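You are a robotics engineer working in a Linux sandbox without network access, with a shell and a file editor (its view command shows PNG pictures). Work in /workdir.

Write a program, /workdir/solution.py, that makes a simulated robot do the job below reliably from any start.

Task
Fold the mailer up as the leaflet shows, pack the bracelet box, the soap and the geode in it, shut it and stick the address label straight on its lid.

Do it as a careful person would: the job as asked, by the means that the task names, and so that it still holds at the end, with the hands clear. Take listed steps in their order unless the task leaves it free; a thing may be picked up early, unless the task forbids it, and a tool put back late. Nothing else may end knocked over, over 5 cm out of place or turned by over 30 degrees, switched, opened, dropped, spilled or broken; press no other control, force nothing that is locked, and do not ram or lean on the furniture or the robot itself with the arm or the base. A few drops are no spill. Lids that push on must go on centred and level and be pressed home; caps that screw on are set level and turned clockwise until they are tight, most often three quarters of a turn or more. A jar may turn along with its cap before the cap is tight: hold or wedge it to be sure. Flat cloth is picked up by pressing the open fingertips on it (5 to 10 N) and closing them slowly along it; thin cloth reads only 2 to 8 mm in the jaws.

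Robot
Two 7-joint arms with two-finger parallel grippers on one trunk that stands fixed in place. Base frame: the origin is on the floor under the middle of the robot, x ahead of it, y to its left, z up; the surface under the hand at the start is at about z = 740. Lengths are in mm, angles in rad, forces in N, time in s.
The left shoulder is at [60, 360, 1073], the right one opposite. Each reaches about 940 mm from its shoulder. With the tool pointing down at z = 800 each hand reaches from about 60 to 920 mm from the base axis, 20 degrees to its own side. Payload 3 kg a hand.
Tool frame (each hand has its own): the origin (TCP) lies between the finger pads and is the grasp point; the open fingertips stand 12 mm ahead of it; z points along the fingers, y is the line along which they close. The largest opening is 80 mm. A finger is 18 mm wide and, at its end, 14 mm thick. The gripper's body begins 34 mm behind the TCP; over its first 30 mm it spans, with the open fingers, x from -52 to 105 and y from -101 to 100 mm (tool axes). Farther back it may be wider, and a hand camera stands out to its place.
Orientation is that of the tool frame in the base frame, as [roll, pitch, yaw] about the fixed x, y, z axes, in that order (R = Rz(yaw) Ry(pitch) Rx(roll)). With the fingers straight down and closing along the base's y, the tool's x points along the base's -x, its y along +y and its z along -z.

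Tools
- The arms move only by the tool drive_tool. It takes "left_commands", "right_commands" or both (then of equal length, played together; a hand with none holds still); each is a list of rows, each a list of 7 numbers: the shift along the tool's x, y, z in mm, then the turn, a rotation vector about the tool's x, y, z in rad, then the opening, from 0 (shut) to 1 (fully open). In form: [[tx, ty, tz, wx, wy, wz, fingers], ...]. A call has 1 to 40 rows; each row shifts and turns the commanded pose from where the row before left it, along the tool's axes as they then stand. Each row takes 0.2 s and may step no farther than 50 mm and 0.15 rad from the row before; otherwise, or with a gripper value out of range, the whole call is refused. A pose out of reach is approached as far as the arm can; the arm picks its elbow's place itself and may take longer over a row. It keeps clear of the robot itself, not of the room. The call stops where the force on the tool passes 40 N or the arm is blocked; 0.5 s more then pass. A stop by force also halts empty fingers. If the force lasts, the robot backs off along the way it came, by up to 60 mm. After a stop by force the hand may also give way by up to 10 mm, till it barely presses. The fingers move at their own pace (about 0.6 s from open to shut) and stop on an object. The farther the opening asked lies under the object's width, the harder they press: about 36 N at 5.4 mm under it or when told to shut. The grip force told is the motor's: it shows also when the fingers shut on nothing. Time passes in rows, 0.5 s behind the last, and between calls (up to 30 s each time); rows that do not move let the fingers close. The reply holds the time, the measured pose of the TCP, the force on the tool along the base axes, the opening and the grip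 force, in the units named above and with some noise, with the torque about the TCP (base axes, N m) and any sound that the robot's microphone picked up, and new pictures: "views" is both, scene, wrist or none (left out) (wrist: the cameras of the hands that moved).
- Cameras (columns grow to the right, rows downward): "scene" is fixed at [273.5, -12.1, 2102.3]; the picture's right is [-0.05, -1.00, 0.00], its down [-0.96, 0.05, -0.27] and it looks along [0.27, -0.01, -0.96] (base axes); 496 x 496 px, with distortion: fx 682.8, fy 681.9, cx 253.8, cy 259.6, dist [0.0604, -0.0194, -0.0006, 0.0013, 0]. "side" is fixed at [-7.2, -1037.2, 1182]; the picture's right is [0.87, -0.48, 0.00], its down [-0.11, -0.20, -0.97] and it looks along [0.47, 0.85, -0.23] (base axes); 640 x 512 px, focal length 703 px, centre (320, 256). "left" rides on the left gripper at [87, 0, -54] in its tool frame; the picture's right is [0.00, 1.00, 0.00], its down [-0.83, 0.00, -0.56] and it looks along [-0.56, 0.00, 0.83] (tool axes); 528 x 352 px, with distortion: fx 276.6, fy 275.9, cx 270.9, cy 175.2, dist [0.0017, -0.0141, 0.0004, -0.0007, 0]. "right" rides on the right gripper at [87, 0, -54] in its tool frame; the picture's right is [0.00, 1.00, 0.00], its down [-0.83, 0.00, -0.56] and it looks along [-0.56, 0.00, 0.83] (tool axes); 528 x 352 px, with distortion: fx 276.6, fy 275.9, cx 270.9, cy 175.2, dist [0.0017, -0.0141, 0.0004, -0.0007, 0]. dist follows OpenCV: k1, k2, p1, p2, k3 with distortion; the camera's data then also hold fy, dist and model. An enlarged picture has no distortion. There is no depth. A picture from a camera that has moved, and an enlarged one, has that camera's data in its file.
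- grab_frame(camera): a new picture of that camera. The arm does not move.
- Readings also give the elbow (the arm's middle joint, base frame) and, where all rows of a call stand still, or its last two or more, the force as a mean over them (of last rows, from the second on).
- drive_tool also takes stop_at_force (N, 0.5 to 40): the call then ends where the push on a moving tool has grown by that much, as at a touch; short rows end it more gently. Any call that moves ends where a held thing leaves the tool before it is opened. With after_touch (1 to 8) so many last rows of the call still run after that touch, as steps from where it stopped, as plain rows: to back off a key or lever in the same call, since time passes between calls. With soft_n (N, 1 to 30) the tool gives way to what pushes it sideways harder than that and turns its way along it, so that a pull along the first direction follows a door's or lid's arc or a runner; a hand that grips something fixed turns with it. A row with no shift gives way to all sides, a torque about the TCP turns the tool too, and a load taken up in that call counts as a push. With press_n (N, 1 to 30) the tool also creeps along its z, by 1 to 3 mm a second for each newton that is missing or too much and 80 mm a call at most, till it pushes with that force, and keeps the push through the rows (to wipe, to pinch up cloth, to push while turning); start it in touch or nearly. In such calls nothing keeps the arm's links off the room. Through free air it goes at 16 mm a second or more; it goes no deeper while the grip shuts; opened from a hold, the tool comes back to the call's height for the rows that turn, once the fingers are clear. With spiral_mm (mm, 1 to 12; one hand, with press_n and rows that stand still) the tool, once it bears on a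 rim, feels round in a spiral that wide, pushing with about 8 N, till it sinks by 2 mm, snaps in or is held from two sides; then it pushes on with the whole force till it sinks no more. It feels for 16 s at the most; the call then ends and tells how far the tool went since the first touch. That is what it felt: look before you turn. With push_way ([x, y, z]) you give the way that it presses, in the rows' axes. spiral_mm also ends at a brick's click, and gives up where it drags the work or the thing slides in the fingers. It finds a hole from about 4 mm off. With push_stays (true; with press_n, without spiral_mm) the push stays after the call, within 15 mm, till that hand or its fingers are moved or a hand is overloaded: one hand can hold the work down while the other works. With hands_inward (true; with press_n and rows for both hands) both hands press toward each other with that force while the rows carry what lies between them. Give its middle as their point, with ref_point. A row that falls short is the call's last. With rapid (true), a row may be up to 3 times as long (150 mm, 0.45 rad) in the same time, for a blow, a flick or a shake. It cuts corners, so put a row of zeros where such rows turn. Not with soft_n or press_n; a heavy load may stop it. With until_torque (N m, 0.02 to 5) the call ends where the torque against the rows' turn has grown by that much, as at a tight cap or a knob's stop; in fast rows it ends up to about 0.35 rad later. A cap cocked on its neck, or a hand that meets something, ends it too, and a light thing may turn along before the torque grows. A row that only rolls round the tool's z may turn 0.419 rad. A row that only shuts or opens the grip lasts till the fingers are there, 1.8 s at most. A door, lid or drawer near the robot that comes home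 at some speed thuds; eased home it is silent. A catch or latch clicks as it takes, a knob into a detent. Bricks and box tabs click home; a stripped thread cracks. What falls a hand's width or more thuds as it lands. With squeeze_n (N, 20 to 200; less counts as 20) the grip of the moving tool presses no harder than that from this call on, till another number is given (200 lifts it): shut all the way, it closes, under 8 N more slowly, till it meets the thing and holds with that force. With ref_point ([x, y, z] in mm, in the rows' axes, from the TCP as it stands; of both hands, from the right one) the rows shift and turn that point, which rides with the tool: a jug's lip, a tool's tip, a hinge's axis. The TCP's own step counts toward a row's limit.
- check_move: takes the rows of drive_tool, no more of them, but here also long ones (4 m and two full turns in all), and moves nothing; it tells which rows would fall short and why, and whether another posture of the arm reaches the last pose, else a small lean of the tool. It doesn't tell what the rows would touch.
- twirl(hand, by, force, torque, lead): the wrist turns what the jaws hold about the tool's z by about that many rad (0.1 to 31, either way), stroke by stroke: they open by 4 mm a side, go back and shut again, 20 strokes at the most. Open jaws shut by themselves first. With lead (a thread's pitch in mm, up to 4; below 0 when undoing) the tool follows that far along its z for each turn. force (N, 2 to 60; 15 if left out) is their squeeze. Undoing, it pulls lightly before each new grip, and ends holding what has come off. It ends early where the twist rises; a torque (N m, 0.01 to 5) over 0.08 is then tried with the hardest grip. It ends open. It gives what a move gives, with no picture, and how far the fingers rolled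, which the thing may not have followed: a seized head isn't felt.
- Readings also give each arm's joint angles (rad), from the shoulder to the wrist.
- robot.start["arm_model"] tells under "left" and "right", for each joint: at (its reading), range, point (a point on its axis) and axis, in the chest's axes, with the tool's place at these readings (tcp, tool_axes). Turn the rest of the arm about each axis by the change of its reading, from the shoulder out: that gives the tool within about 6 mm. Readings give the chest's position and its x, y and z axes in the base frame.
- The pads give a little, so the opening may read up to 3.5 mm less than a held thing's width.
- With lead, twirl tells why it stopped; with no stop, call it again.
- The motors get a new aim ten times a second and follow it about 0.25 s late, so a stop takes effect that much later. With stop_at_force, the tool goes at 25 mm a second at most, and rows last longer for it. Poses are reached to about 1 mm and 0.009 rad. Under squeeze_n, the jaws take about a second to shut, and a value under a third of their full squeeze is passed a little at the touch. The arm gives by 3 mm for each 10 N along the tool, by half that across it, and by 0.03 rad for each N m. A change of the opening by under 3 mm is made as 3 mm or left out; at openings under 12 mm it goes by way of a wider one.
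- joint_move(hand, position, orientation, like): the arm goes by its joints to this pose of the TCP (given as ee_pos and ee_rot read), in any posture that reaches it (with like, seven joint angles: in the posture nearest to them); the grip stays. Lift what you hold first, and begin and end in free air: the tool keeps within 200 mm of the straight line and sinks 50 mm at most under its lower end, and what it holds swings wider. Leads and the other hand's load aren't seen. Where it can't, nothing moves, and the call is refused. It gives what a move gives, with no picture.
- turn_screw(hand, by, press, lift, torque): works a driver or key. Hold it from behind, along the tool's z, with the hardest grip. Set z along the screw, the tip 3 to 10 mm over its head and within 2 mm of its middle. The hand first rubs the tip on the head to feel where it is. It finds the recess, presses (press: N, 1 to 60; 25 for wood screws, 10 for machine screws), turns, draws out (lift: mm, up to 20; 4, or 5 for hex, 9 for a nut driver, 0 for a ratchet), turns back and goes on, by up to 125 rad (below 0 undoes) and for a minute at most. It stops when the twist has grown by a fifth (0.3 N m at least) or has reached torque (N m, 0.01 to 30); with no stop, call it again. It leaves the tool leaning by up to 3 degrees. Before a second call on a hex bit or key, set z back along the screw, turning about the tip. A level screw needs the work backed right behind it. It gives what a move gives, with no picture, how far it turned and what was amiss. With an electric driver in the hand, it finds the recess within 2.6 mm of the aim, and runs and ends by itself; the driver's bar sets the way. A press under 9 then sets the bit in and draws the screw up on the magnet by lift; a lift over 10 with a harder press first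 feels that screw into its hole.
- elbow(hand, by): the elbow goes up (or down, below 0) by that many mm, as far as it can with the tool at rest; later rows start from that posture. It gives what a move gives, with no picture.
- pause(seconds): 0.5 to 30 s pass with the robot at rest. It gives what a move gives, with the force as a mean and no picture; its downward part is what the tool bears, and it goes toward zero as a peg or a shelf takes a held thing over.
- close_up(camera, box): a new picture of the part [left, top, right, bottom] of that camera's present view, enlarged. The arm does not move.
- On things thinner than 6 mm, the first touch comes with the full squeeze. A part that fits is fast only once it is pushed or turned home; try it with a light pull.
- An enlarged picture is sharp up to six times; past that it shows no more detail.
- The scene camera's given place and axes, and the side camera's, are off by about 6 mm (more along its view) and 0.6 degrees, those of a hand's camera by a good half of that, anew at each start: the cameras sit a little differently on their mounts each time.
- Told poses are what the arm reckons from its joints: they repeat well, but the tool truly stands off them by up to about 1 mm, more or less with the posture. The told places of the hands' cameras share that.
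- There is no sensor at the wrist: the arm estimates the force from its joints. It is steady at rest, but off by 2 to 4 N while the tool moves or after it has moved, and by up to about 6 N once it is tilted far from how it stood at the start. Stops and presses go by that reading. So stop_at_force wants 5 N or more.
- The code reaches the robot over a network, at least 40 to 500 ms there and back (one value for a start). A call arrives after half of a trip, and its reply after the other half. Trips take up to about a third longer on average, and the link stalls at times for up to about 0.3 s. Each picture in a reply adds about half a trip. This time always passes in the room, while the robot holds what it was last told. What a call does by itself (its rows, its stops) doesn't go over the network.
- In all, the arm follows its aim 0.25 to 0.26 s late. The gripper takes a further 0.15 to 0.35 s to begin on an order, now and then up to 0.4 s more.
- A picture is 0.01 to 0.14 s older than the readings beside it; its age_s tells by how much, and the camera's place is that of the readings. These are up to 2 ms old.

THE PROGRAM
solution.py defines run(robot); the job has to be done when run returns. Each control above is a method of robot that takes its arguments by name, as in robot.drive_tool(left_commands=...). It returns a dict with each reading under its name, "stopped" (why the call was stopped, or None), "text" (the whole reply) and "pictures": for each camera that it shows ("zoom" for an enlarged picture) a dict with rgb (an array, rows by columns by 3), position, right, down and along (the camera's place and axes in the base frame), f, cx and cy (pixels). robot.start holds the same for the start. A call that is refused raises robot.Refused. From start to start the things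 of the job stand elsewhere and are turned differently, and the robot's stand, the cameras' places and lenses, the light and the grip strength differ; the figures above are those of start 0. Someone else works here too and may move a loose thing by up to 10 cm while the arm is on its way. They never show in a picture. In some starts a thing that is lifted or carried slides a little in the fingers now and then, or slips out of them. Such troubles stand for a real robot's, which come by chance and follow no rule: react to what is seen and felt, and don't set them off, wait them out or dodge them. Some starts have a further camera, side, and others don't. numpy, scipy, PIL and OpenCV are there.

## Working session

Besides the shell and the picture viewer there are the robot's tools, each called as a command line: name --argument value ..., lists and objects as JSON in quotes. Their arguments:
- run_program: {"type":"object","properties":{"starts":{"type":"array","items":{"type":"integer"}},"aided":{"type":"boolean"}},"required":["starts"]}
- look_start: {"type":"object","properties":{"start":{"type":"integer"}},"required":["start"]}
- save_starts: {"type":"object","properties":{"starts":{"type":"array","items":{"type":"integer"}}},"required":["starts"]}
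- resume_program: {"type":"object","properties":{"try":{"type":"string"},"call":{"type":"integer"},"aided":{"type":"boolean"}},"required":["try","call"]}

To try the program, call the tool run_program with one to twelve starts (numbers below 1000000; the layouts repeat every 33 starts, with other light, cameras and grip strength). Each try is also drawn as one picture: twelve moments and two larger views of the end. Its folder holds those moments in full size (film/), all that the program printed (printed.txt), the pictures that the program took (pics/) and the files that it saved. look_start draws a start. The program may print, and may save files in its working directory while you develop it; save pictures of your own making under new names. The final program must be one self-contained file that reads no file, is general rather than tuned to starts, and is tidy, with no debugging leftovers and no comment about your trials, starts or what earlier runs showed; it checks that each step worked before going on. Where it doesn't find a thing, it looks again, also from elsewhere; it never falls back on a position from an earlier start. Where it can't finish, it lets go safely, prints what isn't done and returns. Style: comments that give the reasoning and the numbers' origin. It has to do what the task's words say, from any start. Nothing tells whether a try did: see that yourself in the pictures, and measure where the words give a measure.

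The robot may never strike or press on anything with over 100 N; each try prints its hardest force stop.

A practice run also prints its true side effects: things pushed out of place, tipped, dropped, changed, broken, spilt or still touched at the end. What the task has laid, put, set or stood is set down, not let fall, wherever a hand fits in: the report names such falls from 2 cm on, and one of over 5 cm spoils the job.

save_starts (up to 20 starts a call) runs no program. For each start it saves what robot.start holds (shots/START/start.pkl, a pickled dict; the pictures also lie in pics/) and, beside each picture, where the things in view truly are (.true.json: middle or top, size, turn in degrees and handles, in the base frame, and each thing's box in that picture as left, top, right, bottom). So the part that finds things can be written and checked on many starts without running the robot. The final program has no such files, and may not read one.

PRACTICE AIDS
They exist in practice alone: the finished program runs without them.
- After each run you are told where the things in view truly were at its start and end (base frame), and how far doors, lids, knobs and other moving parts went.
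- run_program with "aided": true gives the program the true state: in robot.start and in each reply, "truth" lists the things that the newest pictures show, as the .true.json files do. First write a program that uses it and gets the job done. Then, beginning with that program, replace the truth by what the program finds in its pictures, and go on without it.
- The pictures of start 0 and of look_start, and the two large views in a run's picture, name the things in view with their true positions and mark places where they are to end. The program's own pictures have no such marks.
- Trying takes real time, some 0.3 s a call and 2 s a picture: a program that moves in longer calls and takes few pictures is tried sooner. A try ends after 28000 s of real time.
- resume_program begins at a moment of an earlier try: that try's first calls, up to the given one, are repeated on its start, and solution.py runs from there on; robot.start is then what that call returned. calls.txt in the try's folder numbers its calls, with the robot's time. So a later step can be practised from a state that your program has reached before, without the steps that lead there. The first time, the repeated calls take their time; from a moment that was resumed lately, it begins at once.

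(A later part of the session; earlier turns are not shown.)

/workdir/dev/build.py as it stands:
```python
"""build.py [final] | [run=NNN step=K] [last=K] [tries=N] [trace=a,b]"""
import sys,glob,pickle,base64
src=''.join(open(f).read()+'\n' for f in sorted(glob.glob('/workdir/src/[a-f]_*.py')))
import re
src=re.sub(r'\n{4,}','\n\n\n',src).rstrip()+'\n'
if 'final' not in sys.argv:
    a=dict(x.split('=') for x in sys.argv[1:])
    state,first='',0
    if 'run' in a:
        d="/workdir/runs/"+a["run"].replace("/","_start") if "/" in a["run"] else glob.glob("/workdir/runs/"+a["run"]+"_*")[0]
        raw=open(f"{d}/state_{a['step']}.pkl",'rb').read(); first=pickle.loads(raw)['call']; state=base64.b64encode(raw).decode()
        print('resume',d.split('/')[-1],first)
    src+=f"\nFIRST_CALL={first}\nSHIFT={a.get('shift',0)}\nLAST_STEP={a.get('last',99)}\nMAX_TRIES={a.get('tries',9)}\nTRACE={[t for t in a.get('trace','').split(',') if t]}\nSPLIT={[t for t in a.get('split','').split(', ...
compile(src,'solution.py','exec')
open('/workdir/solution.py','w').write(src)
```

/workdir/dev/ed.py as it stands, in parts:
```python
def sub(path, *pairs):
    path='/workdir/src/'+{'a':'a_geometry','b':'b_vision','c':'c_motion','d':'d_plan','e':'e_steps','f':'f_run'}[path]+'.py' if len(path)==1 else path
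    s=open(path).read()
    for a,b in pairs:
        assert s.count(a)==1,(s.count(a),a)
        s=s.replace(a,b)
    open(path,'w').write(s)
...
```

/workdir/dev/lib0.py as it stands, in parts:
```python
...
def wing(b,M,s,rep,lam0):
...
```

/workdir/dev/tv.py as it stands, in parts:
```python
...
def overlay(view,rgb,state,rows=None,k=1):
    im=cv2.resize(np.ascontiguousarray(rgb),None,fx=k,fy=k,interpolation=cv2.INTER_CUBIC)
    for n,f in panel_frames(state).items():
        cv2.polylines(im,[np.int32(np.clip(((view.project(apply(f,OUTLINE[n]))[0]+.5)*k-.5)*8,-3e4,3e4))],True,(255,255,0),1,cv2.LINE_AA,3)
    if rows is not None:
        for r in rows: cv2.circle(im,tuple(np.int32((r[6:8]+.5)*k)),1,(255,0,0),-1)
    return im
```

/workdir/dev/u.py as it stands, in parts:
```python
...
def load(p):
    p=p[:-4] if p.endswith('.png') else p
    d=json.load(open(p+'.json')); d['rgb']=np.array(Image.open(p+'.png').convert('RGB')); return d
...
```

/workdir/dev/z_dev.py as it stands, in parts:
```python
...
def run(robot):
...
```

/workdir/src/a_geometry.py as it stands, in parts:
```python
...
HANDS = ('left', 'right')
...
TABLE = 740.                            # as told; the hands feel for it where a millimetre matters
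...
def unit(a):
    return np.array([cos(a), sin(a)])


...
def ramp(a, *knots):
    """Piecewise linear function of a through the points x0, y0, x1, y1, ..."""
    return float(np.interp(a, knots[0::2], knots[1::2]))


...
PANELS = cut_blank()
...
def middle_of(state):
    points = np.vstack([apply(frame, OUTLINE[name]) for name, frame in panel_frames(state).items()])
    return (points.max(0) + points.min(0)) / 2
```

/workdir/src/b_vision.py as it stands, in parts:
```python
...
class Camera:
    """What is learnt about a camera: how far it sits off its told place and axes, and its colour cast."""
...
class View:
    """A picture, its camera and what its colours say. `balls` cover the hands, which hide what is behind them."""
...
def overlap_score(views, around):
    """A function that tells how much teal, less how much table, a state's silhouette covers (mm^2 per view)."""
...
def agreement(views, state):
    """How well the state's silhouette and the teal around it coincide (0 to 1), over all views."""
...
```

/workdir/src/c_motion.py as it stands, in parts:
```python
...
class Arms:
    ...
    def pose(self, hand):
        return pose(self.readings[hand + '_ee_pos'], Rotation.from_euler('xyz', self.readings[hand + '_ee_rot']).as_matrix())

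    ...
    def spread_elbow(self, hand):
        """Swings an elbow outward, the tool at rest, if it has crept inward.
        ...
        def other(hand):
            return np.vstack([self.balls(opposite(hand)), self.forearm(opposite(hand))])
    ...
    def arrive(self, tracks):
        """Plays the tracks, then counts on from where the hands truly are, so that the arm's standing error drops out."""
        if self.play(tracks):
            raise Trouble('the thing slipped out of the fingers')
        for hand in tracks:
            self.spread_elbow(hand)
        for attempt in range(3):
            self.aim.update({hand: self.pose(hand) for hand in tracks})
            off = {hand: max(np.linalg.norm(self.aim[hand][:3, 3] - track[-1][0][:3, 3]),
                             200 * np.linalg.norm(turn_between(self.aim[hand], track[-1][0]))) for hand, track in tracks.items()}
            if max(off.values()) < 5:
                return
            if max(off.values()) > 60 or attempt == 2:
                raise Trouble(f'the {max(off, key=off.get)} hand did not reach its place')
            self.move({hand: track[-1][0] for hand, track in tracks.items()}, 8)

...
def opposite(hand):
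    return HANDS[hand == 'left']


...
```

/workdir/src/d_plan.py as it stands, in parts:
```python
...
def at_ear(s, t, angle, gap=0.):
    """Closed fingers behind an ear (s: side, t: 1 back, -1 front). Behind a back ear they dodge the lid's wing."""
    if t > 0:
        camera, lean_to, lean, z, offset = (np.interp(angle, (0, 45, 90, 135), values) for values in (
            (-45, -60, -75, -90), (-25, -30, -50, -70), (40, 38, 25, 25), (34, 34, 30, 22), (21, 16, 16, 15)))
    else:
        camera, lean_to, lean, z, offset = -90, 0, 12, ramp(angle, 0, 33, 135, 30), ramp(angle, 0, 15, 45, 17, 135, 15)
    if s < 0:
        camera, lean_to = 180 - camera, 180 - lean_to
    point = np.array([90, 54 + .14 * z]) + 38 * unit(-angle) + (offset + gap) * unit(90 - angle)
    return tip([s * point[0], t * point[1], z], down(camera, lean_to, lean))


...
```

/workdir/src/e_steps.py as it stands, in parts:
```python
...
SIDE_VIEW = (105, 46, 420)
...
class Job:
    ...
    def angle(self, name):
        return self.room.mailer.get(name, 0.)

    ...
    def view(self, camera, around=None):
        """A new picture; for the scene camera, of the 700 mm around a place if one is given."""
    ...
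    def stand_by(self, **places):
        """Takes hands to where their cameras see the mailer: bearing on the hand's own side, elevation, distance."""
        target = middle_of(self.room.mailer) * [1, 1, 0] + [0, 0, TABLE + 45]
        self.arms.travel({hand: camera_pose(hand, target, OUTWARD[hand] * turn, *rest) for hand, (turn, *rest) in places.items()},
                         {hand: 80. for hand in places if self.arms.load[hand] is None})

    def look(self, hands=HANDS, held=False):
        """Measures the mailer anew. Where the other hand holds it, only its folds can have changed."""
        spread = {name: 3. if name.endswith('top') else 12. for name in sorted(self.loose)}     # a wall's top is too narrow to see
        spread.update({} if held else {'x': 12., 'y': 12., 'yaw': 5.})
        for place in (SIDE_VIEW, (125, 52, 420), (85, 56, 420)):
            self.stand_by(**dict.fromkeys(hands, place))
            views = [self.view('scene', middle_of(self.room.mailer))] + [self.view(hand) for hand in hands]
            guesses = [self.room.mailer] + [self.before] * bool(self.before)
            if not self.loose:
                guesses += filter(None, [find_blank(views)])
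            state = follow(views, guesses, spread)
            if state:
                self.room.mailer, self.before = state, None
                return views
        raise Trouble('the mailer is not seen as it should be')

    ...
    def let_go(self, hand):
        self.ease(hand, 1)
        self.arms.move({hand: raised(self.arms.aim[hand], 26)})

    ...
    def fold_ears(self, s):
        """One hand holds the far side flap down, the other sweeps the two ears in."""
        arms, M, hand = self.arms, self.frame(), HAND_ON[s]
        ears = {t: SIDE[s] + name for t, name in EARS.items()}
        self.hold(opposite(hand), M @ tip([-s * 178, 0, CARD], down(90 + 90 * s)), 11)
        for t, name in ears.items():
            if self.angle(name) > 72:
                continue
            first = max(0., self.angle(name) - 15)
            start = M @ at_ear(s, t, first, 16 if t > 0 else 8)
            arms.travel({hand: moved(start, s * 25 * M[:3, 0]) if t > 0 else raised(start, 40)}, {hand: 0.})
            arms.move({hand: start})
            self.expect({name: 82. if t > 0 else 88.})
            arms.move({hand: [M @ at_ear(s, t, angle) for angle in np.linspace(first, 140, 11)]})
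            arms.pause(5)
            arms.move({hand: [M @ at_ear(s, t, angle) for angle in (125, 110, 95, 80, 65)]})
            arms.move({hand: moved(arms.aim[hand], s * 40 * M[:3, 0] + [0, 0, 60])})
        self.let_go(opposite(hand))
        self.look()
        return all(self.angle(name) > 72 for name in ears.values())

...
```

```bash
cd /workdir && cat dev/z_dev.py; cat src/b_vision.py
```

```text
# ======== development wrapper (not part of the final program)
import pickle, sys, time, traceback, base64
np.set_printoptions(precision=1, suppress=True, linewidth=250)
LOG = open('log.txt', 'w', buffering=1)
TN = {'front': 'front wall', 'back': 'back wall', 'lid': 'lid', 'tuck': 'tuck flap'}
for _s in ('left ', 'right '):
    TN.update({_s + a: _s + b for a, b in (('back ear', 'back ear'), ('front ear', 'front ear'), ('wing', 'lid wing'), ('outer', 'outer wall'), ('top', 'wall top'), ('inner', 'inner wall'))})
SHORT = {n: (n[0].upper() if ' ' not in n else n[0] + ''.join(w[0] for w in n.split()[1:])) for n in TN}


def log(*a):
    print(*a, file=LOG)


class Spy:
    def __init__(self, robot):
        self._r, self.start, self.Refused = robot, robot.start, robot.Refused
        self.n, self.truth, self.t, self.fresh, self.pics = FIRST_CALL, {}, 0, set(), 0
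        self.seen, self.moved = {}, 0
        self.take(robot.start)

    def take(self, r):
        if r.get('truth'):
            self.fresh = {t['name'] for t in r['truth']}
        for t in r.get('truth') or []:
            self.truth[t['name']] = t
            if r.get('pictures'):
                self.seen[t['name']] = self.n
            self.seen.setdefault(t['name'], -1)

    def state(self):
        m = self.truth.get('mailer')
        if not m:
            return None
        st = {'x': m['centre'][0], 'y': m['centre'][1], 'yaw': m['yaw']}
        st.update({n: self.truth['mailer ' + t]['now'] for n, t in TN.items() if 'mailer ' + t in self.truth and self.seen['mailer ' + t] >= self.moved})
        return st

    def __getattr__(self, name):
        def call(**kw):
            keys = [k for k in kw if k.endswith('_commands')]
            if name == 'drive_tool' and len(kw[keys[0]]) > 2 and any(f'{f.name}:{f.lineno}'.startswith(tuple(SPLIT)) for f in traceback.extract_stack()) \
                    and not any(f.name == 'travel' for f in traceback.extract_stack()):
                for i in range(0, len(kw[keys[0]]), 2):
                    r = call(**{**kw, **{k: kw[k][i:i + 2] for k in keys}})
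                    if r['stopped']:
                        break
                return r
            where = '>'.join(f'{f.name}:{f.lineno}' for f in traceback.extract_stack()[:-1] if f.name in Job.__dict__ and f.name not in ('attempt', 'view'))
            via = [f.name for f in traceback.extract_stack()[:-1] if f.name in Arms.__dict__][:1]
            try:
                r = getattr(self._r, name)(**kw)
            except self.Refused as e:
                self.n += 1
                log(self.n, where, name, 'STOP REFUSED', str(e)[:200])
                raise
            self.n += 1
            self.take(r)
            self.t = r.get('time', self.t)
            if name == 'check_move':
                if 'fall short' in r['text']:
                    log(self.n, where, 'CHECK', r['text'][:230].replace('\n', ' / '))
                return r
            if name in ('grab_frame', 'close_up'):
                self.pics += 1
                log(self.n, name, kw['camera'], 'pic', self.pics)
                return r
            self.moved = self.n
            hands = [h for h in HANDS if h + '_commands' in kw or kw.get('hand') == h]
            rows = max([len(kw[h + '_commands']) for h in hands if h + '_commands' in kw] or [0])
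            heard = [l[:260] for l in r['text'].splitlines() if not l.startswith(('stops so far', 'time', 'left_', 'right_', 'chest', 'left joints', 'right joints', 'stopped'))]
            log(self.n, f'{self.t:.0f}s', where, *via, rows or name, *[
                f"|{h[0]} {np.array(r[h + '_ee_pos'])} F{np.rint(r[h + '_force']).astype(int)} o{r[h + '_opening']:.1f}" + (f" e{(np.array(r[h + '_elbow'][:2]) - SHOULDER[h]) @ unit(bearing(r[h + '_ee_pos'][:2] - SHOULDER[h]) + 90 * OUTWARD[h]):.0f}" + ('f' if r[h + '_joint angles'][1] < 0 else '') if rows > 5 or not rows else '') for h in (HANDS if SPLIT else hands or HANDS)],
                *heard, *(['STOP', r['stopped'][:90]] if r['stopped'] else []))
            if TRACE and any(k in where for k in TRACE) and hands:
                self.n += 1
                self.pics += 1
                self.take(self._r.grab_frame(camera='scene'))
                log(self.n, '      true', fmt(self.state()))
            return r
        return call


def fmt(st, other=None):
    if st is None:
        return '-'
    return ' '.join(f"{SHORT.get(k, k)}={v:.0f}" + (f"({wrap(v - other[k]):+.1f})" if other and k in other and abs(wrap(v - other[k])) > (.9 if k in ('x', 'y', 'yaw') else 2.5) else '')
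                    for k, v in st.items() if abs(v) > .6 or k in ('x', 'y', 'yaw') or other and abs(other.get(k, 0)) > 2.5)


SPY = None
_follow, _view_init, _measure = follow, View.__init__, measure_good


def view_init(self, picture, camera, balls):
    _view_init(self, picture, camera, balls)
    self.meta = dict(n=SPY.n, pic=SPY.pics, camera=camera.name, balls=balls, error=camera.error.copy(), gain=camera.gain)


View.__init__ = view_init


def follow(views, guesses, spread):
    t0 = time.process_time()
    st = _follow(views, guesses, spread)
    tr = SPY.state()
    pickle.dump(dict(views=[v.meta for v in views], guesses=guesses, spread=spread, truth=tr, found=st, fresh=SPY.fresh), open(f'look_{SPY.n}.pkl', 'wb'))
    log('   LOOK', fmt(st and {**dict.fromkeys(['x', 'y', 'yaw', *TN], 0.), **st}, tr), '' if st else 'FAILED true: ' + fmt(tr), f'[{time.process_time() - t0:.1f}s', f'{agreement(views, st):.2f}]' if st else ']')
    return st


def measure_good(view, name, near, floor=TABLE):
    g = _measure(view, name, near, floor)
    t = SPY.truth.get(name)
    if view.meta['n'] == SPY.n:
        pickle.dump(dict(view=view.meta, name=name, near=near, floor=floor, truth=t), open(f'good_{SPY.n}.pkl', 'wb'))
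        log('   GOOD', name, None if g is None else (g[:2, 3], round(bearing(g[:, 0]))), t and (t['centre'], t['yaw'], t['tilt']))
    return g


def run(robot):
    global SPY
    SPY = spy = Spy(robot)
    first = 0
    if STATE:
        spy.start = {**spy.pause(seconds=.5), 'arm_model': pickle.loads(base64.b64decode(STATE)).get('arm_model') or ARM_MODEL}
    job = Job(spy)
    if STATE:
        saved = pickle.loads(base64.b64decode(STATE))
        first = saved['index'] + SHIFT
        job.room.__dict__.update(saved['room'])
        if job.room.clutter is not None:
            job.room.clutter = ndimage.distance_transform_edt(~np.unpackbits(job.room.clutter)[:job.room.GRID[..., 0].size].reshape(job.room.GRID.shape[:2]).astype(bool)) * job.room.CELL
        for name, d in saved['cameras'].items():
            job.cameras[name].__dict__.update(d)
        job.__dict__.update(saved['job'])
        job.arms.jaws, job.arms.load = saved['jaws'], saved['load']
        job.overview = job.view('scene')
    if 'experiment' in globals():
        try:
            experiment(job)
        except Exception:
            print(traceback.format_exc()[-900:])
        return
    steps = job.steps()
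    t0 = time.time()
    for index, (what, place, step, tries) in enumerate(steps):
        if index < first:
            continue
        room = dict(job.room.__dict__)
        if room['clutter'] is not None:
            room['clutter'] = np.packbits(room['clutter'] == 0)
        pickle.dump(dict(index=index, call=spy.n, room=room, cameras={n: c.__dict__ for n, c in job.cameras.items()}, jaws=job.arms.jaws, load=job.arms.load,
                         job={k: v for k, v in job.__dict__.items() if k not in ('robot', 'room', 'arms', 'cameras', 'overview')}), open(f'state_{index}.pkl', 'wb'))
        if index > LAST_STEP:
            break
        log(f'==== {index} {what} (from call {spy.n}, {spy.t:.0f} s, real {time.time() - t0:.0f} s)')

        def logged(attempt):
            try:
                ok = step(attempt)
            except Trouble as t:
                log('   TROUBLE', t)
                raise
            log('   RESULT', ok)
            return ok
        try:
            ok = job.attempt(what, place, logged, min(tries, MAX_TRIES))
        except Exception:
            print(traceback.format_exc()[-900:])
            log(traceback.format_exc())
            return
        if index == 0 and ok:
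            log('   SURVEY', fmt(job.room.mailer, spy.state()), 'edge', job.room.edge, job.places, {n: c.error for n, c in job.cameras.items()})
            log('   ', {n: (g[:2, 3], round(bearing(g[:, 0])), spy.truth.get(n, {}).get('centre'), spy.truth.get(n, {}).get('yaw')) for n, g in job.room.goods.items()},
                job.room.label[:3, 3], bearing(job.room.label[:, 0]), spy.truth.get('address label'))
        if not ok:
            print('FAILED at', index, what)
            break
    else:
        print('ALL DONE')
    print(f'{spy.n} calls, {spy.t:.0f} s, real {time.time() - t0:.0f} s')
# ---------------------------------------------------------------- pictures

WOOD = np.array([150., 127., 92.])      # each picture is scaled so that the table has this colour
GOODS = {'bracelet box': (56., 88., 19.), 'soap': (44., 64., 18.), 'geode': (48., 56., 19.)}
LABEL = (88., 46.)
FEEDER = (118., 120., 75.)              # the label lies on its top, with its middle over the front face


def chroma(rgb):
    """Log ratios red/green and blue/green: they tell colours apart whatever the shade."""
    logs = np.log(np.asarray(rgb, np.float32) + 6)
    return logs[..., 0] - logs[..., 1], logs[..., 2] - logs[..., 1]


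class Camera:
    """What is learnt about a camera: how far it sits off its told place and axes, and its colour cast."""

    def __init__(self, name):
        self.name = name
        self.spread = np.array([6, 6, 10, .6, .6, .6] if name == 'scene' else [3.5, 3.5, 6, .35, .35, .35])    # as told
        self.error = np.zeros(6)
        self.gain = 1.


class View:
    """A picture, its camera and what its colours say. `balls` cover the hands, which hide what is behind them."""

    def __init__(self, picture, camera, balls):
        self.camera = camera
        axes = np.array([picture['right'], picture['down'], picture['along']], float).T
        self.told = pose(picture['position'], Rotation.from_matrix(axes).as_matrix())
        self.focal = np.array([picture['f'], picture.get('fy', picture['f'])], float)
        self.centre = np.array([picture['cx'], picture['cy']], float) - .5
        self.dist = picture.get('dist')
        rgb = cv2.GaussianBlur(np.asarray(picture['rgb'], np.float32), (0, 0), .6)
        self.shape = rgb.shape[:2]
        self.clear = np.ones(self.shape, np.uint8)
        pixels, depths = self.project(balls[:, :3])
        for pixel, depth, radius in zip(pixels, depths, balls[:, 3]):
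            if depth > 2.5 * radius + 30 and np.abs(pixel).max() < 2000:
                cv2.circle(self.clear, tuple(int(c) for c in pixel), int(1.25 * radius * self.focal[0] / depth), 0, -1)
        self.clear = self.clear > 0
        self.balance(rgb)
        rgb *= camera.gain
        self.red, self.blue = chroma(rgb)
        self.light = rgb.mean(-1) / WOOD.mean()
        self.tealness = (rgb[..., 1] + rgb[..., 2]) / 2 - rgb[..., 0]
        self.teal = (self.red < -.33) & (np.abs(self.blue) < .25) & self.clear
        self.warm = (self.red - self.blue > .22) & (self.red > -.02) & (self.blue < -.06) & self.clear

    def balance(self, rgb):
        """Sets the camera's gains so that the wood in the middle of the table has its usual colour."""
        x, y = np.meshgrid(np.arange(540, 720, 6.), np.arange(-450, 520, 6.))
        colours = self.sample(rgb, np.stack([x, y, np.full_like(x, TABLE)], -1)).reshape(-1, 3)
        red, blue = chroma(colours)
        colours = colours[(red > 0) & (red < .36) & (blue < -.13) & (blue > -.55)]
        if len(colours) > 500:
            self.camera.gain = WOOD / np.median(colours, 0)

    def frame(self):
        return self.told @ pose(self.camera.error[:3], rotation(self.camera.error[3:]))

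    def project(self, points):
        frame = self.frame()
        q = (points - frame[:3, 3]) @ frame[:3, :3]
        xy = q[..., :2] / np.maximum(q[..., 2:], 10)
        if self.dist is not None:
            k1, k2, p1, p2, k3 = self.dist
            x, y = np.clip(xy[..., 0], -1.3, 1.3), np.clip(xy[..., 1], -1.3, 1.3)
            r = x * x + y * y
            xy = xy * (1 + r * (k1 + r * (k2 + r * k3)))[..., None] + np.stack(
                [2 * p1 * x * y + p2 * (r + 2 * x * x), 2 * p2 * x * y + p1 * (r + 2 * y * y)], -1)
        return xy * self.focal + self.centre, q[..., 2]

    def sample(self, image, points):
        """The image's values at a two-dimensional array of points in the room; zero outside the picture."""
        return lookup(image, self.project(points)[0])

    def silhouette(self, frames, shrink=1):
        mask = np.zeros((self.shape[0] // shrink, self.shape[1] // shrink), np.uint8)
        corners = self.project(np.vstack([apply(frame, OUTLINE[name]) for name, frame in frames.items()]))[0]
        corners = np.clip(((corners + .5) / shrink - .5) * 8, -3e4, 3e4).astype(np.int32)
        for polygon in np.split(corners, np.cumsum([len(OUTLINE[name]) for name in frames])[:-1]):
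            cv2.fillConvexPoly(mask, polygon, 1, shift=3)
        return mask


def lookup(image, pixels):
    pixels = pixels.astype(np.float32)
    return cv2.remap(np.asarray(image, np.float32), pixels[..., 0], pixels[..., 1], cv2.INTER_LINEAR)


def plane(centre, reach, cell, z):
    """A square of points at height z: rows run along x, columns along y."""
    steps = np.arange(-reach, reach + cell / 2, cell)
    x, y = np.meshgrid(centre[0] + steps, centre[1] + steps, indexing='ij')
    return np.stack([x, y, np.full_like(x, z)], -1)


def largest_patch(mask):
    labels, count = ndimage.label(mask)
    if not count:
        return mask
    return labels == 1 + np.argmax(np.bincount(labels.ravel())[1:])


# ---------------------------------------------------------------- finding the mailer

def overlap_score(views, around):
    """A function that tells how much teal, less how much table, a state's silhouette covers (mm^2 per view)."""
    gains = []
    for view in views:
        gain = np.where(view.teal, 1, np.where(view.warm, -1, -.15 * view.clear)).astype(np.float32)
        gain = cv2.resize(gain, (view.shape[1] // 2, view.shape[0] // 2), interpolation=cv2.INTER_AREA)
        gains.append(gain * (2 * view.project(around)[1] / view.focal[0]) ** 2 / len(views))

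    def score(state):
        frames = panel_frames(state)
        return sum(float(gain[view.silhouette(frames, 2) > 0].sum()) for view, gain in zip(views, gains))
    return score


def climb(score, guess, spread):
    """Pattern search over the entries named in `spread`, held weakly to the guess."""
    ways = [{name: 1} for name in spread]
    ways += [{PANELS[name][0]: 1, name: -1} for name in spread if name in PANELS and PANELS[name][0] in spread]

    def value(state):
        return score(state) - 15 * sum(((state[name] - guess[name]) / spread[name]) ** 2 for name in spread)
    guess = {**dict.fromkeys(spread, 0.), **guess}
    best, most = guess, value(guess)
    for share in (1, .5, .25, .12):
        for _ in range(6):
            before = most
            for way in ways:
                step = share * min(spread[name] for name in way)
                for sign in (1, -1):
                    state = {**best, **{name: best[name] + sign * step * k for name, k in way.items()}}
                    worth = value(state)
                    if worth > most:
                        best, most = state, worth
                        break
            if most == before:
                break
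    return best, most


def match_edges(view, state, reach):
    """Pairs points of the model's outline with the nearest step from teal to table across it."""
    frames = panel_frames(state)
    covered = view.silhouette(frames)
    eye = view.frame()[:3, 3]
    rows = []
    for index, (name, frame) in enumerate(frames.items()):
        sight = eye - apply(frame, OUTLINE[name].mean(0))
        facing = sight @ frame[:3, 2] / np.linalg.norm(sight)
        if abs(facing) < .15:
            continue
        local, outward, crease = RIM[name][:, :3].copy(), RIM[name][:, 3:6], RIM[name][:, 6]
        local[:, 2] += np.sign(facing) * CARD / 2 * (1 - crease)       # cut edges are brown: only the face is teal
        pixels, depth = view.project(apply(frame, local))
        along = view.project(apply(frame, local + np.cross(outward, [0, 0, 1])))[0] - pixels
        normal = along[:, ::-1] * [1, -1] / (np.linalg.norm(along, axis=1, keepdims=True) + 1e-9)
        normal *= np.sign(((view.project(apply(frame, local + outward))[0] - pixels) * normal).sum(1, keepdims=True))
        bulge = crease * CARD / 2 * view.focal[0] / np.maximum(depth, 10)
        rows.append(np.c_[np.full(len(local), index), local, normal, pixels + normal * bulge[:, None], bulge][depth > 60])
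    rows = np.vstack(rows)
    rows = rows[lookup(covered, (rows[:, 6:8] + 3 * rows[:, 4:6])[None])[0] < .1]
    offsets = np.arange(-reach - 3, reach + 3.1, .5)
    pixels = rows[:, None, 6:8] + offsets[:, None] * rows[:, None, 4:6]
    tealness, teal, warm = (lookup(image, pixels) for image in (view.tealness, view.teal, view.warm))
    fall = (tealness[:, 4:-8] - tealness[:, 8:-4])
    valid = (teal[:, 1:-11] > .5) & (warm[:, 11:-1] > .5)
    best = np.argmax(valid * fall / (1 + (offsets[6:-6] / reach) ** 2), 1)
    each = np.arange(len(rows))
    near = np.clip(best[:, None] + np.arange(-3, 4), 0, fall.shape[1] - 1)
    weight = np.maximum(fall[each[:, None], near] - .5 * fall[each, best][:, None], 0) + 1e-9
    found = (weight * offsets[6:-6][near]).sum(1) / weight.sum(1)
    good = valid[each, best] & (fall[each, best] > 8)
    rows[:, 6:8] += rows[:, 4:6] * (found - rows[:, 8])[:, None]
    return rows[good]


def fit_edges(views, state, spread, cameras=()):
    """Refines the entries of the state named in `spread`, and the given cameras' errors, on the outline's edges.

    Returns the state and the share of the edge points that lie within a pixel and a half of the model."""
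    names = list(spread)
    prior = np.r_[[state.get(name, 0.) for name in names], np.zeros(6 * len(cameras))]
    sigma = np.concatenate([[spread[name] for name in names]] + [camera.spread for camera in cameras])
    x = np.concatenate([prior[:len(names)]] + [camera.error for camera in cameras])

    def unpack(x):
        for camera, error in zip(cameras, x[len(names):].reshape(-1, 6)):
            camera.error = error
        return {**state, **dict(zip(names, x))}

    def misses(x):
        frames = np.array(list(panel_frames(unpack(x)).values()))
        parts = []
        for view, rows in zip(views, matches):
            frame = frames[rows[:, 0].astype(int)]
            points = np.einsum('nij,nj->ni', frame[:, :3, :3], rows[:, 1:4]) + frame[:, :3, 3]
            parts.append(((view.project(points)[0] - rows[:, 6:8]) * rows[:, 4:6]).sum(1))
        return np.concatenate(parts)

    for reach in (12, 9, 6, 4, 3, 3):
        matches = [match_edges(view, unpack(x), reach) for view in views]
        miss = misses(x)
        if len(miss) < 20:
            return unpack(x), 0.
        slope = np.stack([misses(x + .01 * step) - miss for step in np.eye(len(x))], 1) / .01
        change = np.zeros(len(x))
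        for _ in range(5):
            weight = .3 / (1 + ((miss + slope @ change) / (reach / 4)) ** 2) ** 2
            change = np.linalg.solve(slope.T @ (weight[:, None] * slope) + np.diag(sigma ** -2.),
                                     -slope.T @ (weight * miss) - (x - prior) / sigma ** 2)
        x = x + change
    matches = [match_edges(view, unpack(x), 8) for view in views]
    return unpack(x), float(np.mean(np.abs(misses(x)) < 1.5))


def agreement(views, state):
    """How well the state's silhouette and the teal around it coincide (0 to 1), over all views."""
    frames = panel_frames(state)
    shared = either = 0
    for view in views:
        covered = view.silhouette(frames) > 0
        labels = ndimage.label(view.teal)[0]
        teal = np.isin(labels, np.unique(labels[covered & view.teal]))
        shared += (covered & teal).sum()
        either += (teal | covered & view.warm).sum()
    return shared / max(either, 1)


def follow(views, guesses, spread):
    """The mailer's state, searched near the guesses and, if it may have moved, around them. None if nothing fits."""
    score = overlap_score(views, middle_of(guesses[0]))
    for wide in (False, True):
        if wide and 'x' in spread:
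            steps = np.arange(-150, 151, 30)
            guesses = sorted(({**guess, 'x': guess['x'] + x, 'y': guess['y'] + y, 'yaw': guess['yaw'] + turn} for guess in guesses
                              for x in steps for y in steps for turn in range(-45, 46, 15)), key=score)[-3:]
        scaled = {name: size * (2.5 if wide else 1) for name, size in spread.items()}
        state = max((climb(score, guess, scaled) for guess in guesses), key=lambda found: found[1])[0]
        state, share = fit_edges(views, state, spread)
        if share > .5 and agreement(views, state) > .85:
            return state
    return None


def find_blank(views):
    """Tries the flat blank at every place and turn on a map of the teal that the views show."""
    cell = 6.
    points = plane((600, 0), 540, cell, TABLE + CARD)
    gain = sum(view.sample(view.teal * 1. - view.warm - .3 * (view.clear & ~view.teal & ~view.warm), points) for view in views)
    best = None
    for yaw in range(-180, 180, 3):
        stencil = np.zeros((101, 101), np.float32)
        for corners in OUTLINE.values():
            cv2.fillConvexPoly(stencil, np.int32((apply(flat(0, 0, yaw), corners)[:, 1::-1] / cell + 50) * 8), 1, shift=3)
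        scores = cv2.filter2D(gain.astype(np.float32), -1, stencil, borderType=cv2.BORDER_CONSTANT) / stencil.sum()
        where = np.unravel_index(np.argmax(scores), scores.shape)
        if best is None or scores[where] > best[0]:
            best = scores[where], {'x': points[where][0], 'y': points[where][1], 'yaw': float(yaw)}
    return best[1] if best[0] > .4 else None


# ---------------------------------------------------------------- finding the other things

def mark_of(view, name):
    """The colour that only this good has: pink card, the soap's green band, purple crystals."""
    if name == 'bracelet box':
        return (view.red > .3) & (view.blue > -.08) & (view.blue < .45) & (view.light > .4) & view.clear
    if name == 'soap':
        return (view.red < -.07) & (view.blue < -.22) & (view.light > .4) & view.clear
    return (view.blue > .55) & (view.red > .1) & view.clear


def top_of(view, name):
    """The colours of a good's top: its mark, with the cream soap or the geode's pale rim."""
    mask = mark_of(view, name)
    if name == 'soap':
        mask = mask | (view.red < .11) & (view.red > -.3) & (view.blue < -.07) & (view.light > 1.1)
    if name == 'geode':
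        mask = mask | (view.blue > -.12) & (view.red > -.27) & (view.red < .22) & (view.light > .6) | (view.blue > .3)
    return mask & view.clear


def spot_good(views, name, floor=TABLE):
    """Where most of the views show a good's mark, or None."""
    points = plane((620, 150), 520, 4., floor + GOODS[name][2])
    marked = sum(ndimage.uniform_filter(view.sample(mark_of(view, name), points), 5) for view in views)
    bare = sum(ndimage.uniform_filter(view.sample(view.warm & ~top_of(view, name), points), 3) for view in views)
    score = ndimage.uniform_filter(marked - bare, 7 if name == 'bracelet box' else 2)
    return points[largest_patch(score > .7 * score.max())].mean(0)[:2] if score.max() > .45 else None


def rectangle(points):
    """Middle, bearing of the short side, short and long side of the least rectangle around the points."""
    centre, (a, b), angle = cv2.minAreaRect(points[:, :2].astype(np.float32))
    return np.array(centre), wrap(angle + 90 * (a > b), -90, 180), min(a, b) + .5, max(a, b) + .5


def measure_good(view, name, near, floor=TABLE):
    """The pose of a good near a place: x runs along its short side. None if it is not seen whole."""
    short, long, height = GOODS[name]
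    points = plane(near, 150, 1., floor + height)
    mark = largest_patch(ndimage.binary_opening(view.sample(mark_of(view, name), points) > .5, iterations=2))
    if mark.sum() < 120:
        return None
    top = view.sample(top_of(view, name), points) > .5
    top &= np.linalg.norm(points - points[mark].mean(0), axis=-1) < np.hypot(short, long) / 2 + 14
    top = ndimage.binary_fill_holes(ndimage.binary_closing(top, iterations=2))
    top = largest_patch(ndimage.binary_opening(top, iterations=4))
    if name != 'geode':
        # A box shows a side too. Its top is what stays of the patch when that is slid away by the side's width.
        shift = (points[mark].mean(0) - view.frame()[:3, 3]) * (height / (view.frame()[2, 3] - floor))
        top &= ndimage.shift(top, shift[:2] * (1. if name == 'bracelet box' else .6), order=0)
    if top.sum() < .5 * short * long:
        return None
    centre, yaw, a, b = rectangle(points[top])
    if abs(a - short) > 9 or abs(b - long) > 10:
        return None
    if name == 'geode':
        # An uneven stone sits still in the jaws where it is narrowest.
        yaw = min(range(-90, 90, 2), key=lambda turn: np.ptp(points[top][:, :2] @ unit(turn)))
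    return flat(*centre, yaw, floor)


def white_patches(view, points, least_light):
    """Rectangles round the patches of white that have about the label's size."""
    white = (np.abs(view.red) < .16) & (view.blue > -.17) & (view.blue < .17) & (view.light > least_light) & view.clear
    cell = points[1, 0, 0] - points[0, 0, 0]
    mask = ndimage.binary_fill_holes(ndimage.binary_closing(view.sample(white, points) > .5, iterations=int(3 / cell)))
    labels, count = ndimage.label(ndimage.binary_opening(mask, iterations=int(7 / cell)))
    patches = [rectangle(points[labels == 1 + k]) for k in range(count)]
    return [patch for patch in patches if abs(patch[2] - LABEL[1]) < 8 and abs(patch[3] - LABEL[0]) < 9]


def find_label(view, near=(620, -280), reach=360):
    """The pose of the label on its feeder, x pointing into the feeder. None if it is not seen whole."""
    points = plane(near, reach, 2. if reach > 150 else .5, TABLE + FEEDER[2])
    dark = (view.light < .95) & (view.blue > -.05) & (view.red < .08) & (view.red > -.3)
    for centre, yaw, _, _ in white_patches(view, points, 1.2):
        for way in (yaw, yaw + 180):
            frame = flat(*centre, way, TABLE + FEEDER[2])
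            if view.sample(dark, apply(frame, plane((68, 0), 36, 6., 0))).mean() > .75:
                return frame
    return None
```

```bash
cd /workdir && cat dev/tv.py; ls runs/082_start11 | tr '\n' ' '; ls runs/082_start11/pics | head -5; ls runs/082_start11/pics | wc -l; cat dev/mont.py
```

```text
import json,glob,pickle,time,sys
from PIL import Image
for _f in sorted(glob.glob('/workdir/src/[a-f]_*.py')): exec(compile(open(_f).read(),_f,'exec'))
np.set_printoptions(precision=1, suppress=True, linewidth=200)
def truth(s):
    d={}
    for f in glob.glob(f'/workdir/shots/{s}/pics/*.true.json'):
        j=json.load(open(f))
        for t in (j if isinstance(j,list) else j['things']): d[t['name']]=t
    return d
def balls_of(r):
    out=[]
    for h in HANDS:
        b=hand_balls(r[h+'_opening']); out.append(np.c_[apply(pose(r[h+'_ee_pos'],Rotation.from_euler('xyz',r[h+'_ee_rot']).as_matrix()),b[:,:3]),b[:,3]])
    return np.vstack(out)
def shot(s):
    st=pickle.load(open(f'/workdir/shots/{s}/start.pkl','rb')); mounts=[Camera(c) for c in ('scene','left','right')]
    return [View(st['pictures'][c.name],c,balls_of(st)) for c in mounts],truth(s),st
def overlay(view,rgb,state,rows=None,k=1):
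    im=cv2.resize(np.ascontiguousarray(rgb),None,fx=k,fy=k,interpolation=cv2.INTER_CUBIC)
    for n,f in panel_frames(state).items():
        cv2.polylines(im,[np.int32(np.clip(((view.project(apply(f,OUTLINE[n]))[0]+.5)*k-.5)*8,-3e4,3e4))],True,(255,255,0),1,cv2.LINE_AA,3)
    if rows is not None:
        for r in rows: cv2.circle(im,tuple(np.int32((r[6:8]+.5)*k)),1,(255,0,0),-1)
    return im
calls.txt film film.png good_40.pkl good_43.pkl good_51.pkl good_57.pkl good_65.pkl good_71.pkl good_79.pkl log.txt look_107.pkl look_125.pkl look_143.pkl look_156.pkl look_177.pkl look_192.pkl look_204.pkl look_222.pkl look_249.pkl look_280.pkl look_305.pkl look_310.pkl look_318.pkl look_326.pkl look_331.pkl look_339.pkl look_360.pkl look_365.pkl look_372.pkl look_380.pkl look_385.pkl look_393.pkl look_87.pkl pics printed.txt solution.py state_0.pkl state_1.pkl state_2.pkl state_3.pkl state_4.pkl state_5.pkl state_6.pkl state_7.pkl state_8.pkl state_9.pkl 000_left.json
000_left.png
000_right.json
000_right.png
000_scene.json
182
import sys
from PIL import Image
# usage: mont.py out cols scale files...
out,cols,sc=sys.argv[1],int(sys.argv[2]),float(sys.argv[3])
ims=[Image.open(f).convert('RGB') for f in sys.argv[4:]]
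ims=[i.resize((int(i.width*sc),int(i.height*sc)),Image.LANCZOS) for i in ims]
w=max(i.width for i in ims); h=max(i.height for i in ims)
W=Image.new('RGB',(w*cols,h*((len(ims)+cols-1)//cols)))
for k,im in enumerate(ims): W.paste(im,((k%cols)*w,(k//cols)*h))
W.save(out)
```

```bash
cd /workdir && cat >> dev/tv.py <<'E'
def look(run,n):
    """views, rgbs and record of a look of a run"""
    d='/workdir/runs/'+run.replace('/','_start'); rec=pickle.load(open(f'{d}/look_{n}.pkl','rb')); views=[];rgbs=[]
    for m in rec['views']:
        f=glob.glob(f"{d}/pics/{m['pic']:03d}_*.png")[0]; j=json.load(open(f[:-4]+'.json')); j['rgb']=np.array(Image.open(f).convert('RGB'))
        c=Camera(m['camera']); c.error=m['error']; c.gain=m['gain']; views.append(View(j,c,m['balls'])); rgbs.append(j['rgb'])
    return views,rgbs,rec
def show(run,n,state=None,out='/tmp/look.png',k=1):
    views,rgbs,rec=look(run,n); ims=[overlay(v,r,state or rec['found'],k=k) for v,r in zip(views,rgbs)]
    ims=[cv2.resize(i,None,fx=352*k/i.shape[0],fy=352*k/i.shape[0],interpolation=cv2.INTER_AREA) for i in ims]
    Image.fromarray(np.hstack(ims)).save(out)
E
ls runs/082_start11/pics | sed -n 100,112p; python3 -c "
exec(open('dev/tv.py').read())
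show('082/11',249)
views,rgbs,rec=look('082/11',249)
sc=overlap_score(views,middle_of(rec['found']))
f=rec['found']; print(sc(f), sc({**f,'right front ear':7}), agreement(views,f), agreement(views,{**f,'right front ear':7}))
for a in range(0,100,10): print(a, round(sc({**f,'right front ear':a})), round(sc({**f,'right back ear':a})))
"
```

```text
286_zoom.png
287_left.json
287_left.png
288_right.json
288_right.png
320_zoom.json
320_zoom.png
321_left.json
321_left.png
322_right.json
322_right.png
346_zoom.json
346_zoom.pngTraceback (most recent call last):
  File "<string>", line 3, in <module>
    show('082/11',249)
    ~~~~^^^^^^^^^^^^^^
  File "<string>", line 34, in show
  File "<string>", line 30, in look
IndexError: list index out of range
```

View /tmp/look.png

```text
The path /tmp/look.png does not exist. Please provide a valid path.
```

```bash
cd /workdir && python3 - <<'E'
s=open('dev/tv.py').read()
s=s.replace("""f=glob.glob(f"{d}/pics/{m['pic']:03d}_*.png")[0]""","""f=glob.glob(f"{d}/pics/{m['n']-rec.get('first',0):03d}_*.png")[0]""")
open('dev/tv.py','w').write(s)
E
ls runs/082_start11/pics | grep png | tr '\n' ' ' | cut -c1-900; python3 -c "
import pickle
print([(m['n'],m['pic'],m['camera']) for m in pickle.load(open('runs/082_start11/look_249.pkl','rb'))['views']])"; grep -c . runs/082_start11/calls.txt; grep -n "grab\|close_up" runs/082_start11/calls.txt | sed -n 40,46p
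```

```text
000_left.png 000_right.png 000_scene.png 000_side.png 008_scene.png 009_left.png 010_right.png 026_left.png 027_right.png 030_left.png 031_right.png 035_left.png 036_right.png 039_left.png 040_right.png 043_left.png 044_right.png 046_scene.png 050_left.png 060_left.png 067_left.png 077_left.png 085_left.png 095_left.png 102_zoom.png 103_left.png 104_right.png 126_zoom.png 127_left.png 128_right.png 147_zoom.png 148_left.png 149_right.png 169_zoom.png 170_right.png 183_zoom.png 184_left.png 185_right.png 206_zoom.png 207_left.png 208_right.png 224_zoom.png 225_left.png 237_zoom.png 238_left.png 239_right.png 256_zoom.png 257_left.png 258_right.png 286_zoom.png 287_left.png 288_right.png 320_zoom.png 321_left.png 322_right.png 346_zoom.png 347_left.png 348_right.png 352_zoom.png 353_left.png 354_right.png 360_zoom.png 361_left.png 362_right.png 368_zoom.png 369_left.png 370_right.png 374_z
[(247, 46, 'scene'), (248, 47, 'left'), (249, 48, 'right')]
393
202:202 321.3 s close_up
203:203 321.4 s grab_frame
204:204 321.5 s grab_frame
220:220 354.9 s close_up
221:221 355.0 s grab_frame
222:222 355.1 s grab_frame
247:247 414.1 s close_up
```

```bash
cd /workdir && python3 - <<'E'
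s=open('dev/tv.py').read()
s=s.replace("""f=glob.glob(f"{d}/pics/{m['n']-rec.get('first',0):03d}_*.png")[0]""","""f=sorted((p for p in glob.glob(f"{d}/pics/*.png") if '/000_' not in p),key=lambda p:int(p.split('/')[-1].split('_')[0]))[m['pic']-1]""")
open('dev/tv.py','w').write(s)
E
python3 -c "
exec(open('dev/tv.py').read())
show('082/11',249)
views,rgbs,rec=look('082/11',249)
sc=overlap_score(views,middle_of(rec['found']))
f=rec['found']; print(sc(f), sc({**f,'right front ear':7}), agreement(views,f), agreement(views,{**f,'right front ear':7}))
for a in range(0,100,10): print(a, round(sc({**f,'right front ear':a})), round(sc({**f,'right back ear':a})))
"
```

```text
54559.11948176971 54510.85568658936 0.9890497613555916 0.9887049481454437
0 54383 53952
10 54547 54059
20 54564 54179
30 54569 54295
40 54566 54406
50 54569 54508
60 54566 54527
70 54562 54539
80 54561 54554
90 54557 54569
```

View /tmp/look.png

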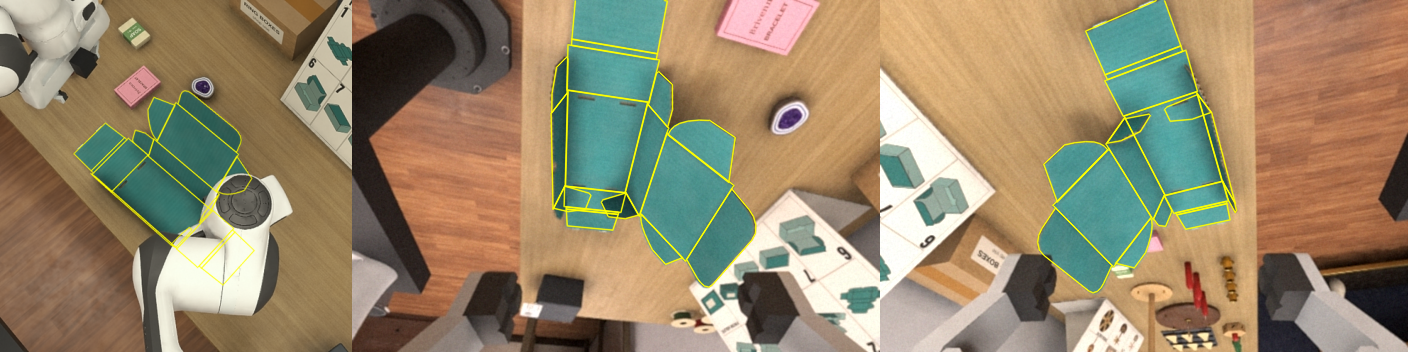

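```bash
cd /workdir && for r in runs/06[4-9]* runs/07* runs/08*; do echo -n "$(basename $r): "; grep -o -E "[01]\.[0-9]{2}\]$" $r/log.txt | tr -d ']' | sort | uniq -c | awk '{printf "%s×%s ", $2, $1}'; echo; done; cat dev/ed.py
```

```text
064_start6: 1.00×5 
065_start6: 1.00×1 
066_start6: 0.97×1 0.98×3 0.99×7 1.00×1 
067_start6: 0.97×7 0.98×2 
068_start6: 0.96×1 0.97×7 0.98×2 
069_start14: 0.86×1 0.99×1 1.00×7 
069_start3: 1.00×4 
070_start11: 0.99×1 1.00×6 
070_start14: 0.85×2 0.86×2 0.99×7 1.00×6 
070_start18: 0.99×11 1.00×6 
070_start3: 0.98×1 0.99×10 1.00×5 
071_start11: 
072_start14: 0.99×1 
073_start18: 
074_start3: 0.99×1 
075_start3: 0.98×1 
076_start11: 0.97×1 0.99×6 
077_start11: 
078_start3: 0.99×1 
079_start3: 0.98×2 0.99×1 
080_start18: 0.98×2 0.99×1 
081_start18: 
082_start11: 0.99×6 1.00×5 
082_start18: 0.87×1 0.98×1 0.99×6 1.00×7 
def sub(path, *pairs):
    path='/workdir/src/'+{'a':'a_geometry','b':'b_vision','c':'c_motion','d':'d_plan','e':'e_steps','f':'f_run'}[path]+'.py' if len(path)==1 else path
    s=open(path).read()
    for a,b in pairs:
        assert s.count(a)==1,(s.count(a),a)
        s=s.replace(a,b)
    open(path,'w').write(s)
def between(path, start, end, text):
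    path='/workdir/src/'+{'a':'a_geometry','b':'b_vision','c':'c_motion','d':'d_plan','e':'e_steps','f':'f_run'}[path]+'.py'
    s=open(path).read()
    assert s.count(start)==1,(s.count(start),start)
    i=s.index(start); j=s.index(end,i+1)
    open(path,'w').write(s[:i]+text+s[j:])
```

```bash
cd /workdir && python3 - <<'E'
exec(open('/workdir/dev/ed.py').read())
sub('d',("""    \"\"\"Closed fingers behind an ear (s: side, t: 1 back, -1 front). Behind a back ear they dodge the lid's wing.\"\"\"""",
"""    \"\"\"Closed fingers behind an ear (s: side, t: 1 back, -1 front).

    Behind a back ear they dodge the lid's wing. A front ear is pushed low down, or its wall would fold instead.\"\"\""""),
("camera, lean_to, lean, z, offset = -90, 0, 12, ramp(angle, 0, 33, 135, 30), ramp(angle, 0, 15, 45, 17, 135, 15)",
 "camera, lean_to, lean, z, offset = -90, ramp(angle, 0, -35, 90, 0), 14, 18, ramp(angle, 0, 14, 45, 17, 135, 15)"),
("point = np.array([90, 54 + .14 * z]) + 38 * unit(-angle)","point = np.array([90, 54 + .14 * z]) + 38 * unit(-angle)"))
sub('b',("""    score = overlap_score(views, middle_of(guesses[0]))
    for wide in (False, True):
""","""    score = overlap_score(views, middle_of(guesses[0]))
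    guesses = guesses + [{**guesses[0], name: other.get(name, 0.)} for other in guesses[1:] for name in PANELS
                         if abs(guesses[0].get(name, 0.) - other.get(name, 0.)) > 60]        # one fold of several may have failed
    for wide in (False, True):
"""),("agreement(views, state) > .85:\n            return state","agreement(views, state) > .92:\n            return state"))
sub('e',("def look(self, hands=HANDS, held=False):","def look(self, hands=HANDS, held=False, also=None):"),
("""        for place in (SIDE_VIEW, (125, 52, 420), (85, 56, 420)):
            self.stand_by(**dict.fromkeys(hands, place))
            views = [self.view('scene', middle_of(self.room.mailer))] + [self.view(hand) for hand in hands]
""","""        more = []
        if also:
            self.stand_by(**dict.fromkeys(hands, also))
            more = [self.view(hand) for hand in hands]
        for place in (SIDE_VIEW, (125, 52, 420), (85, 56, 420)):
            self.stand_by(**dict.fromkeys(hands, place))
            views = [self.view('scene', middle_of(self.room.mailer))] + [self.view(hand) for hand in hands] + more
"""),
("""        self.let_go(opposite(hand))
        self.look()
        return all(self.angle(name) > 72 for name in ears.values())""","""        self.let_go(opposite(hand))
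        self.look(also=(76, 44, 420))           # only from behind does a front ear show against the table
        return all(self.angle(name) > 72 for name in ears.values())"""))
sub('c',("""        for hand in tracks:
            self.spread_elbow(hand)
""","""        for hand in tracks:
            if self.pose(hand)[2, 3] < TABLE + 220:         # at work, where the arms come close
                self.spread_elbow(hand)
"""))
E
python3 dev/build.py
```

```text
(no output)
```

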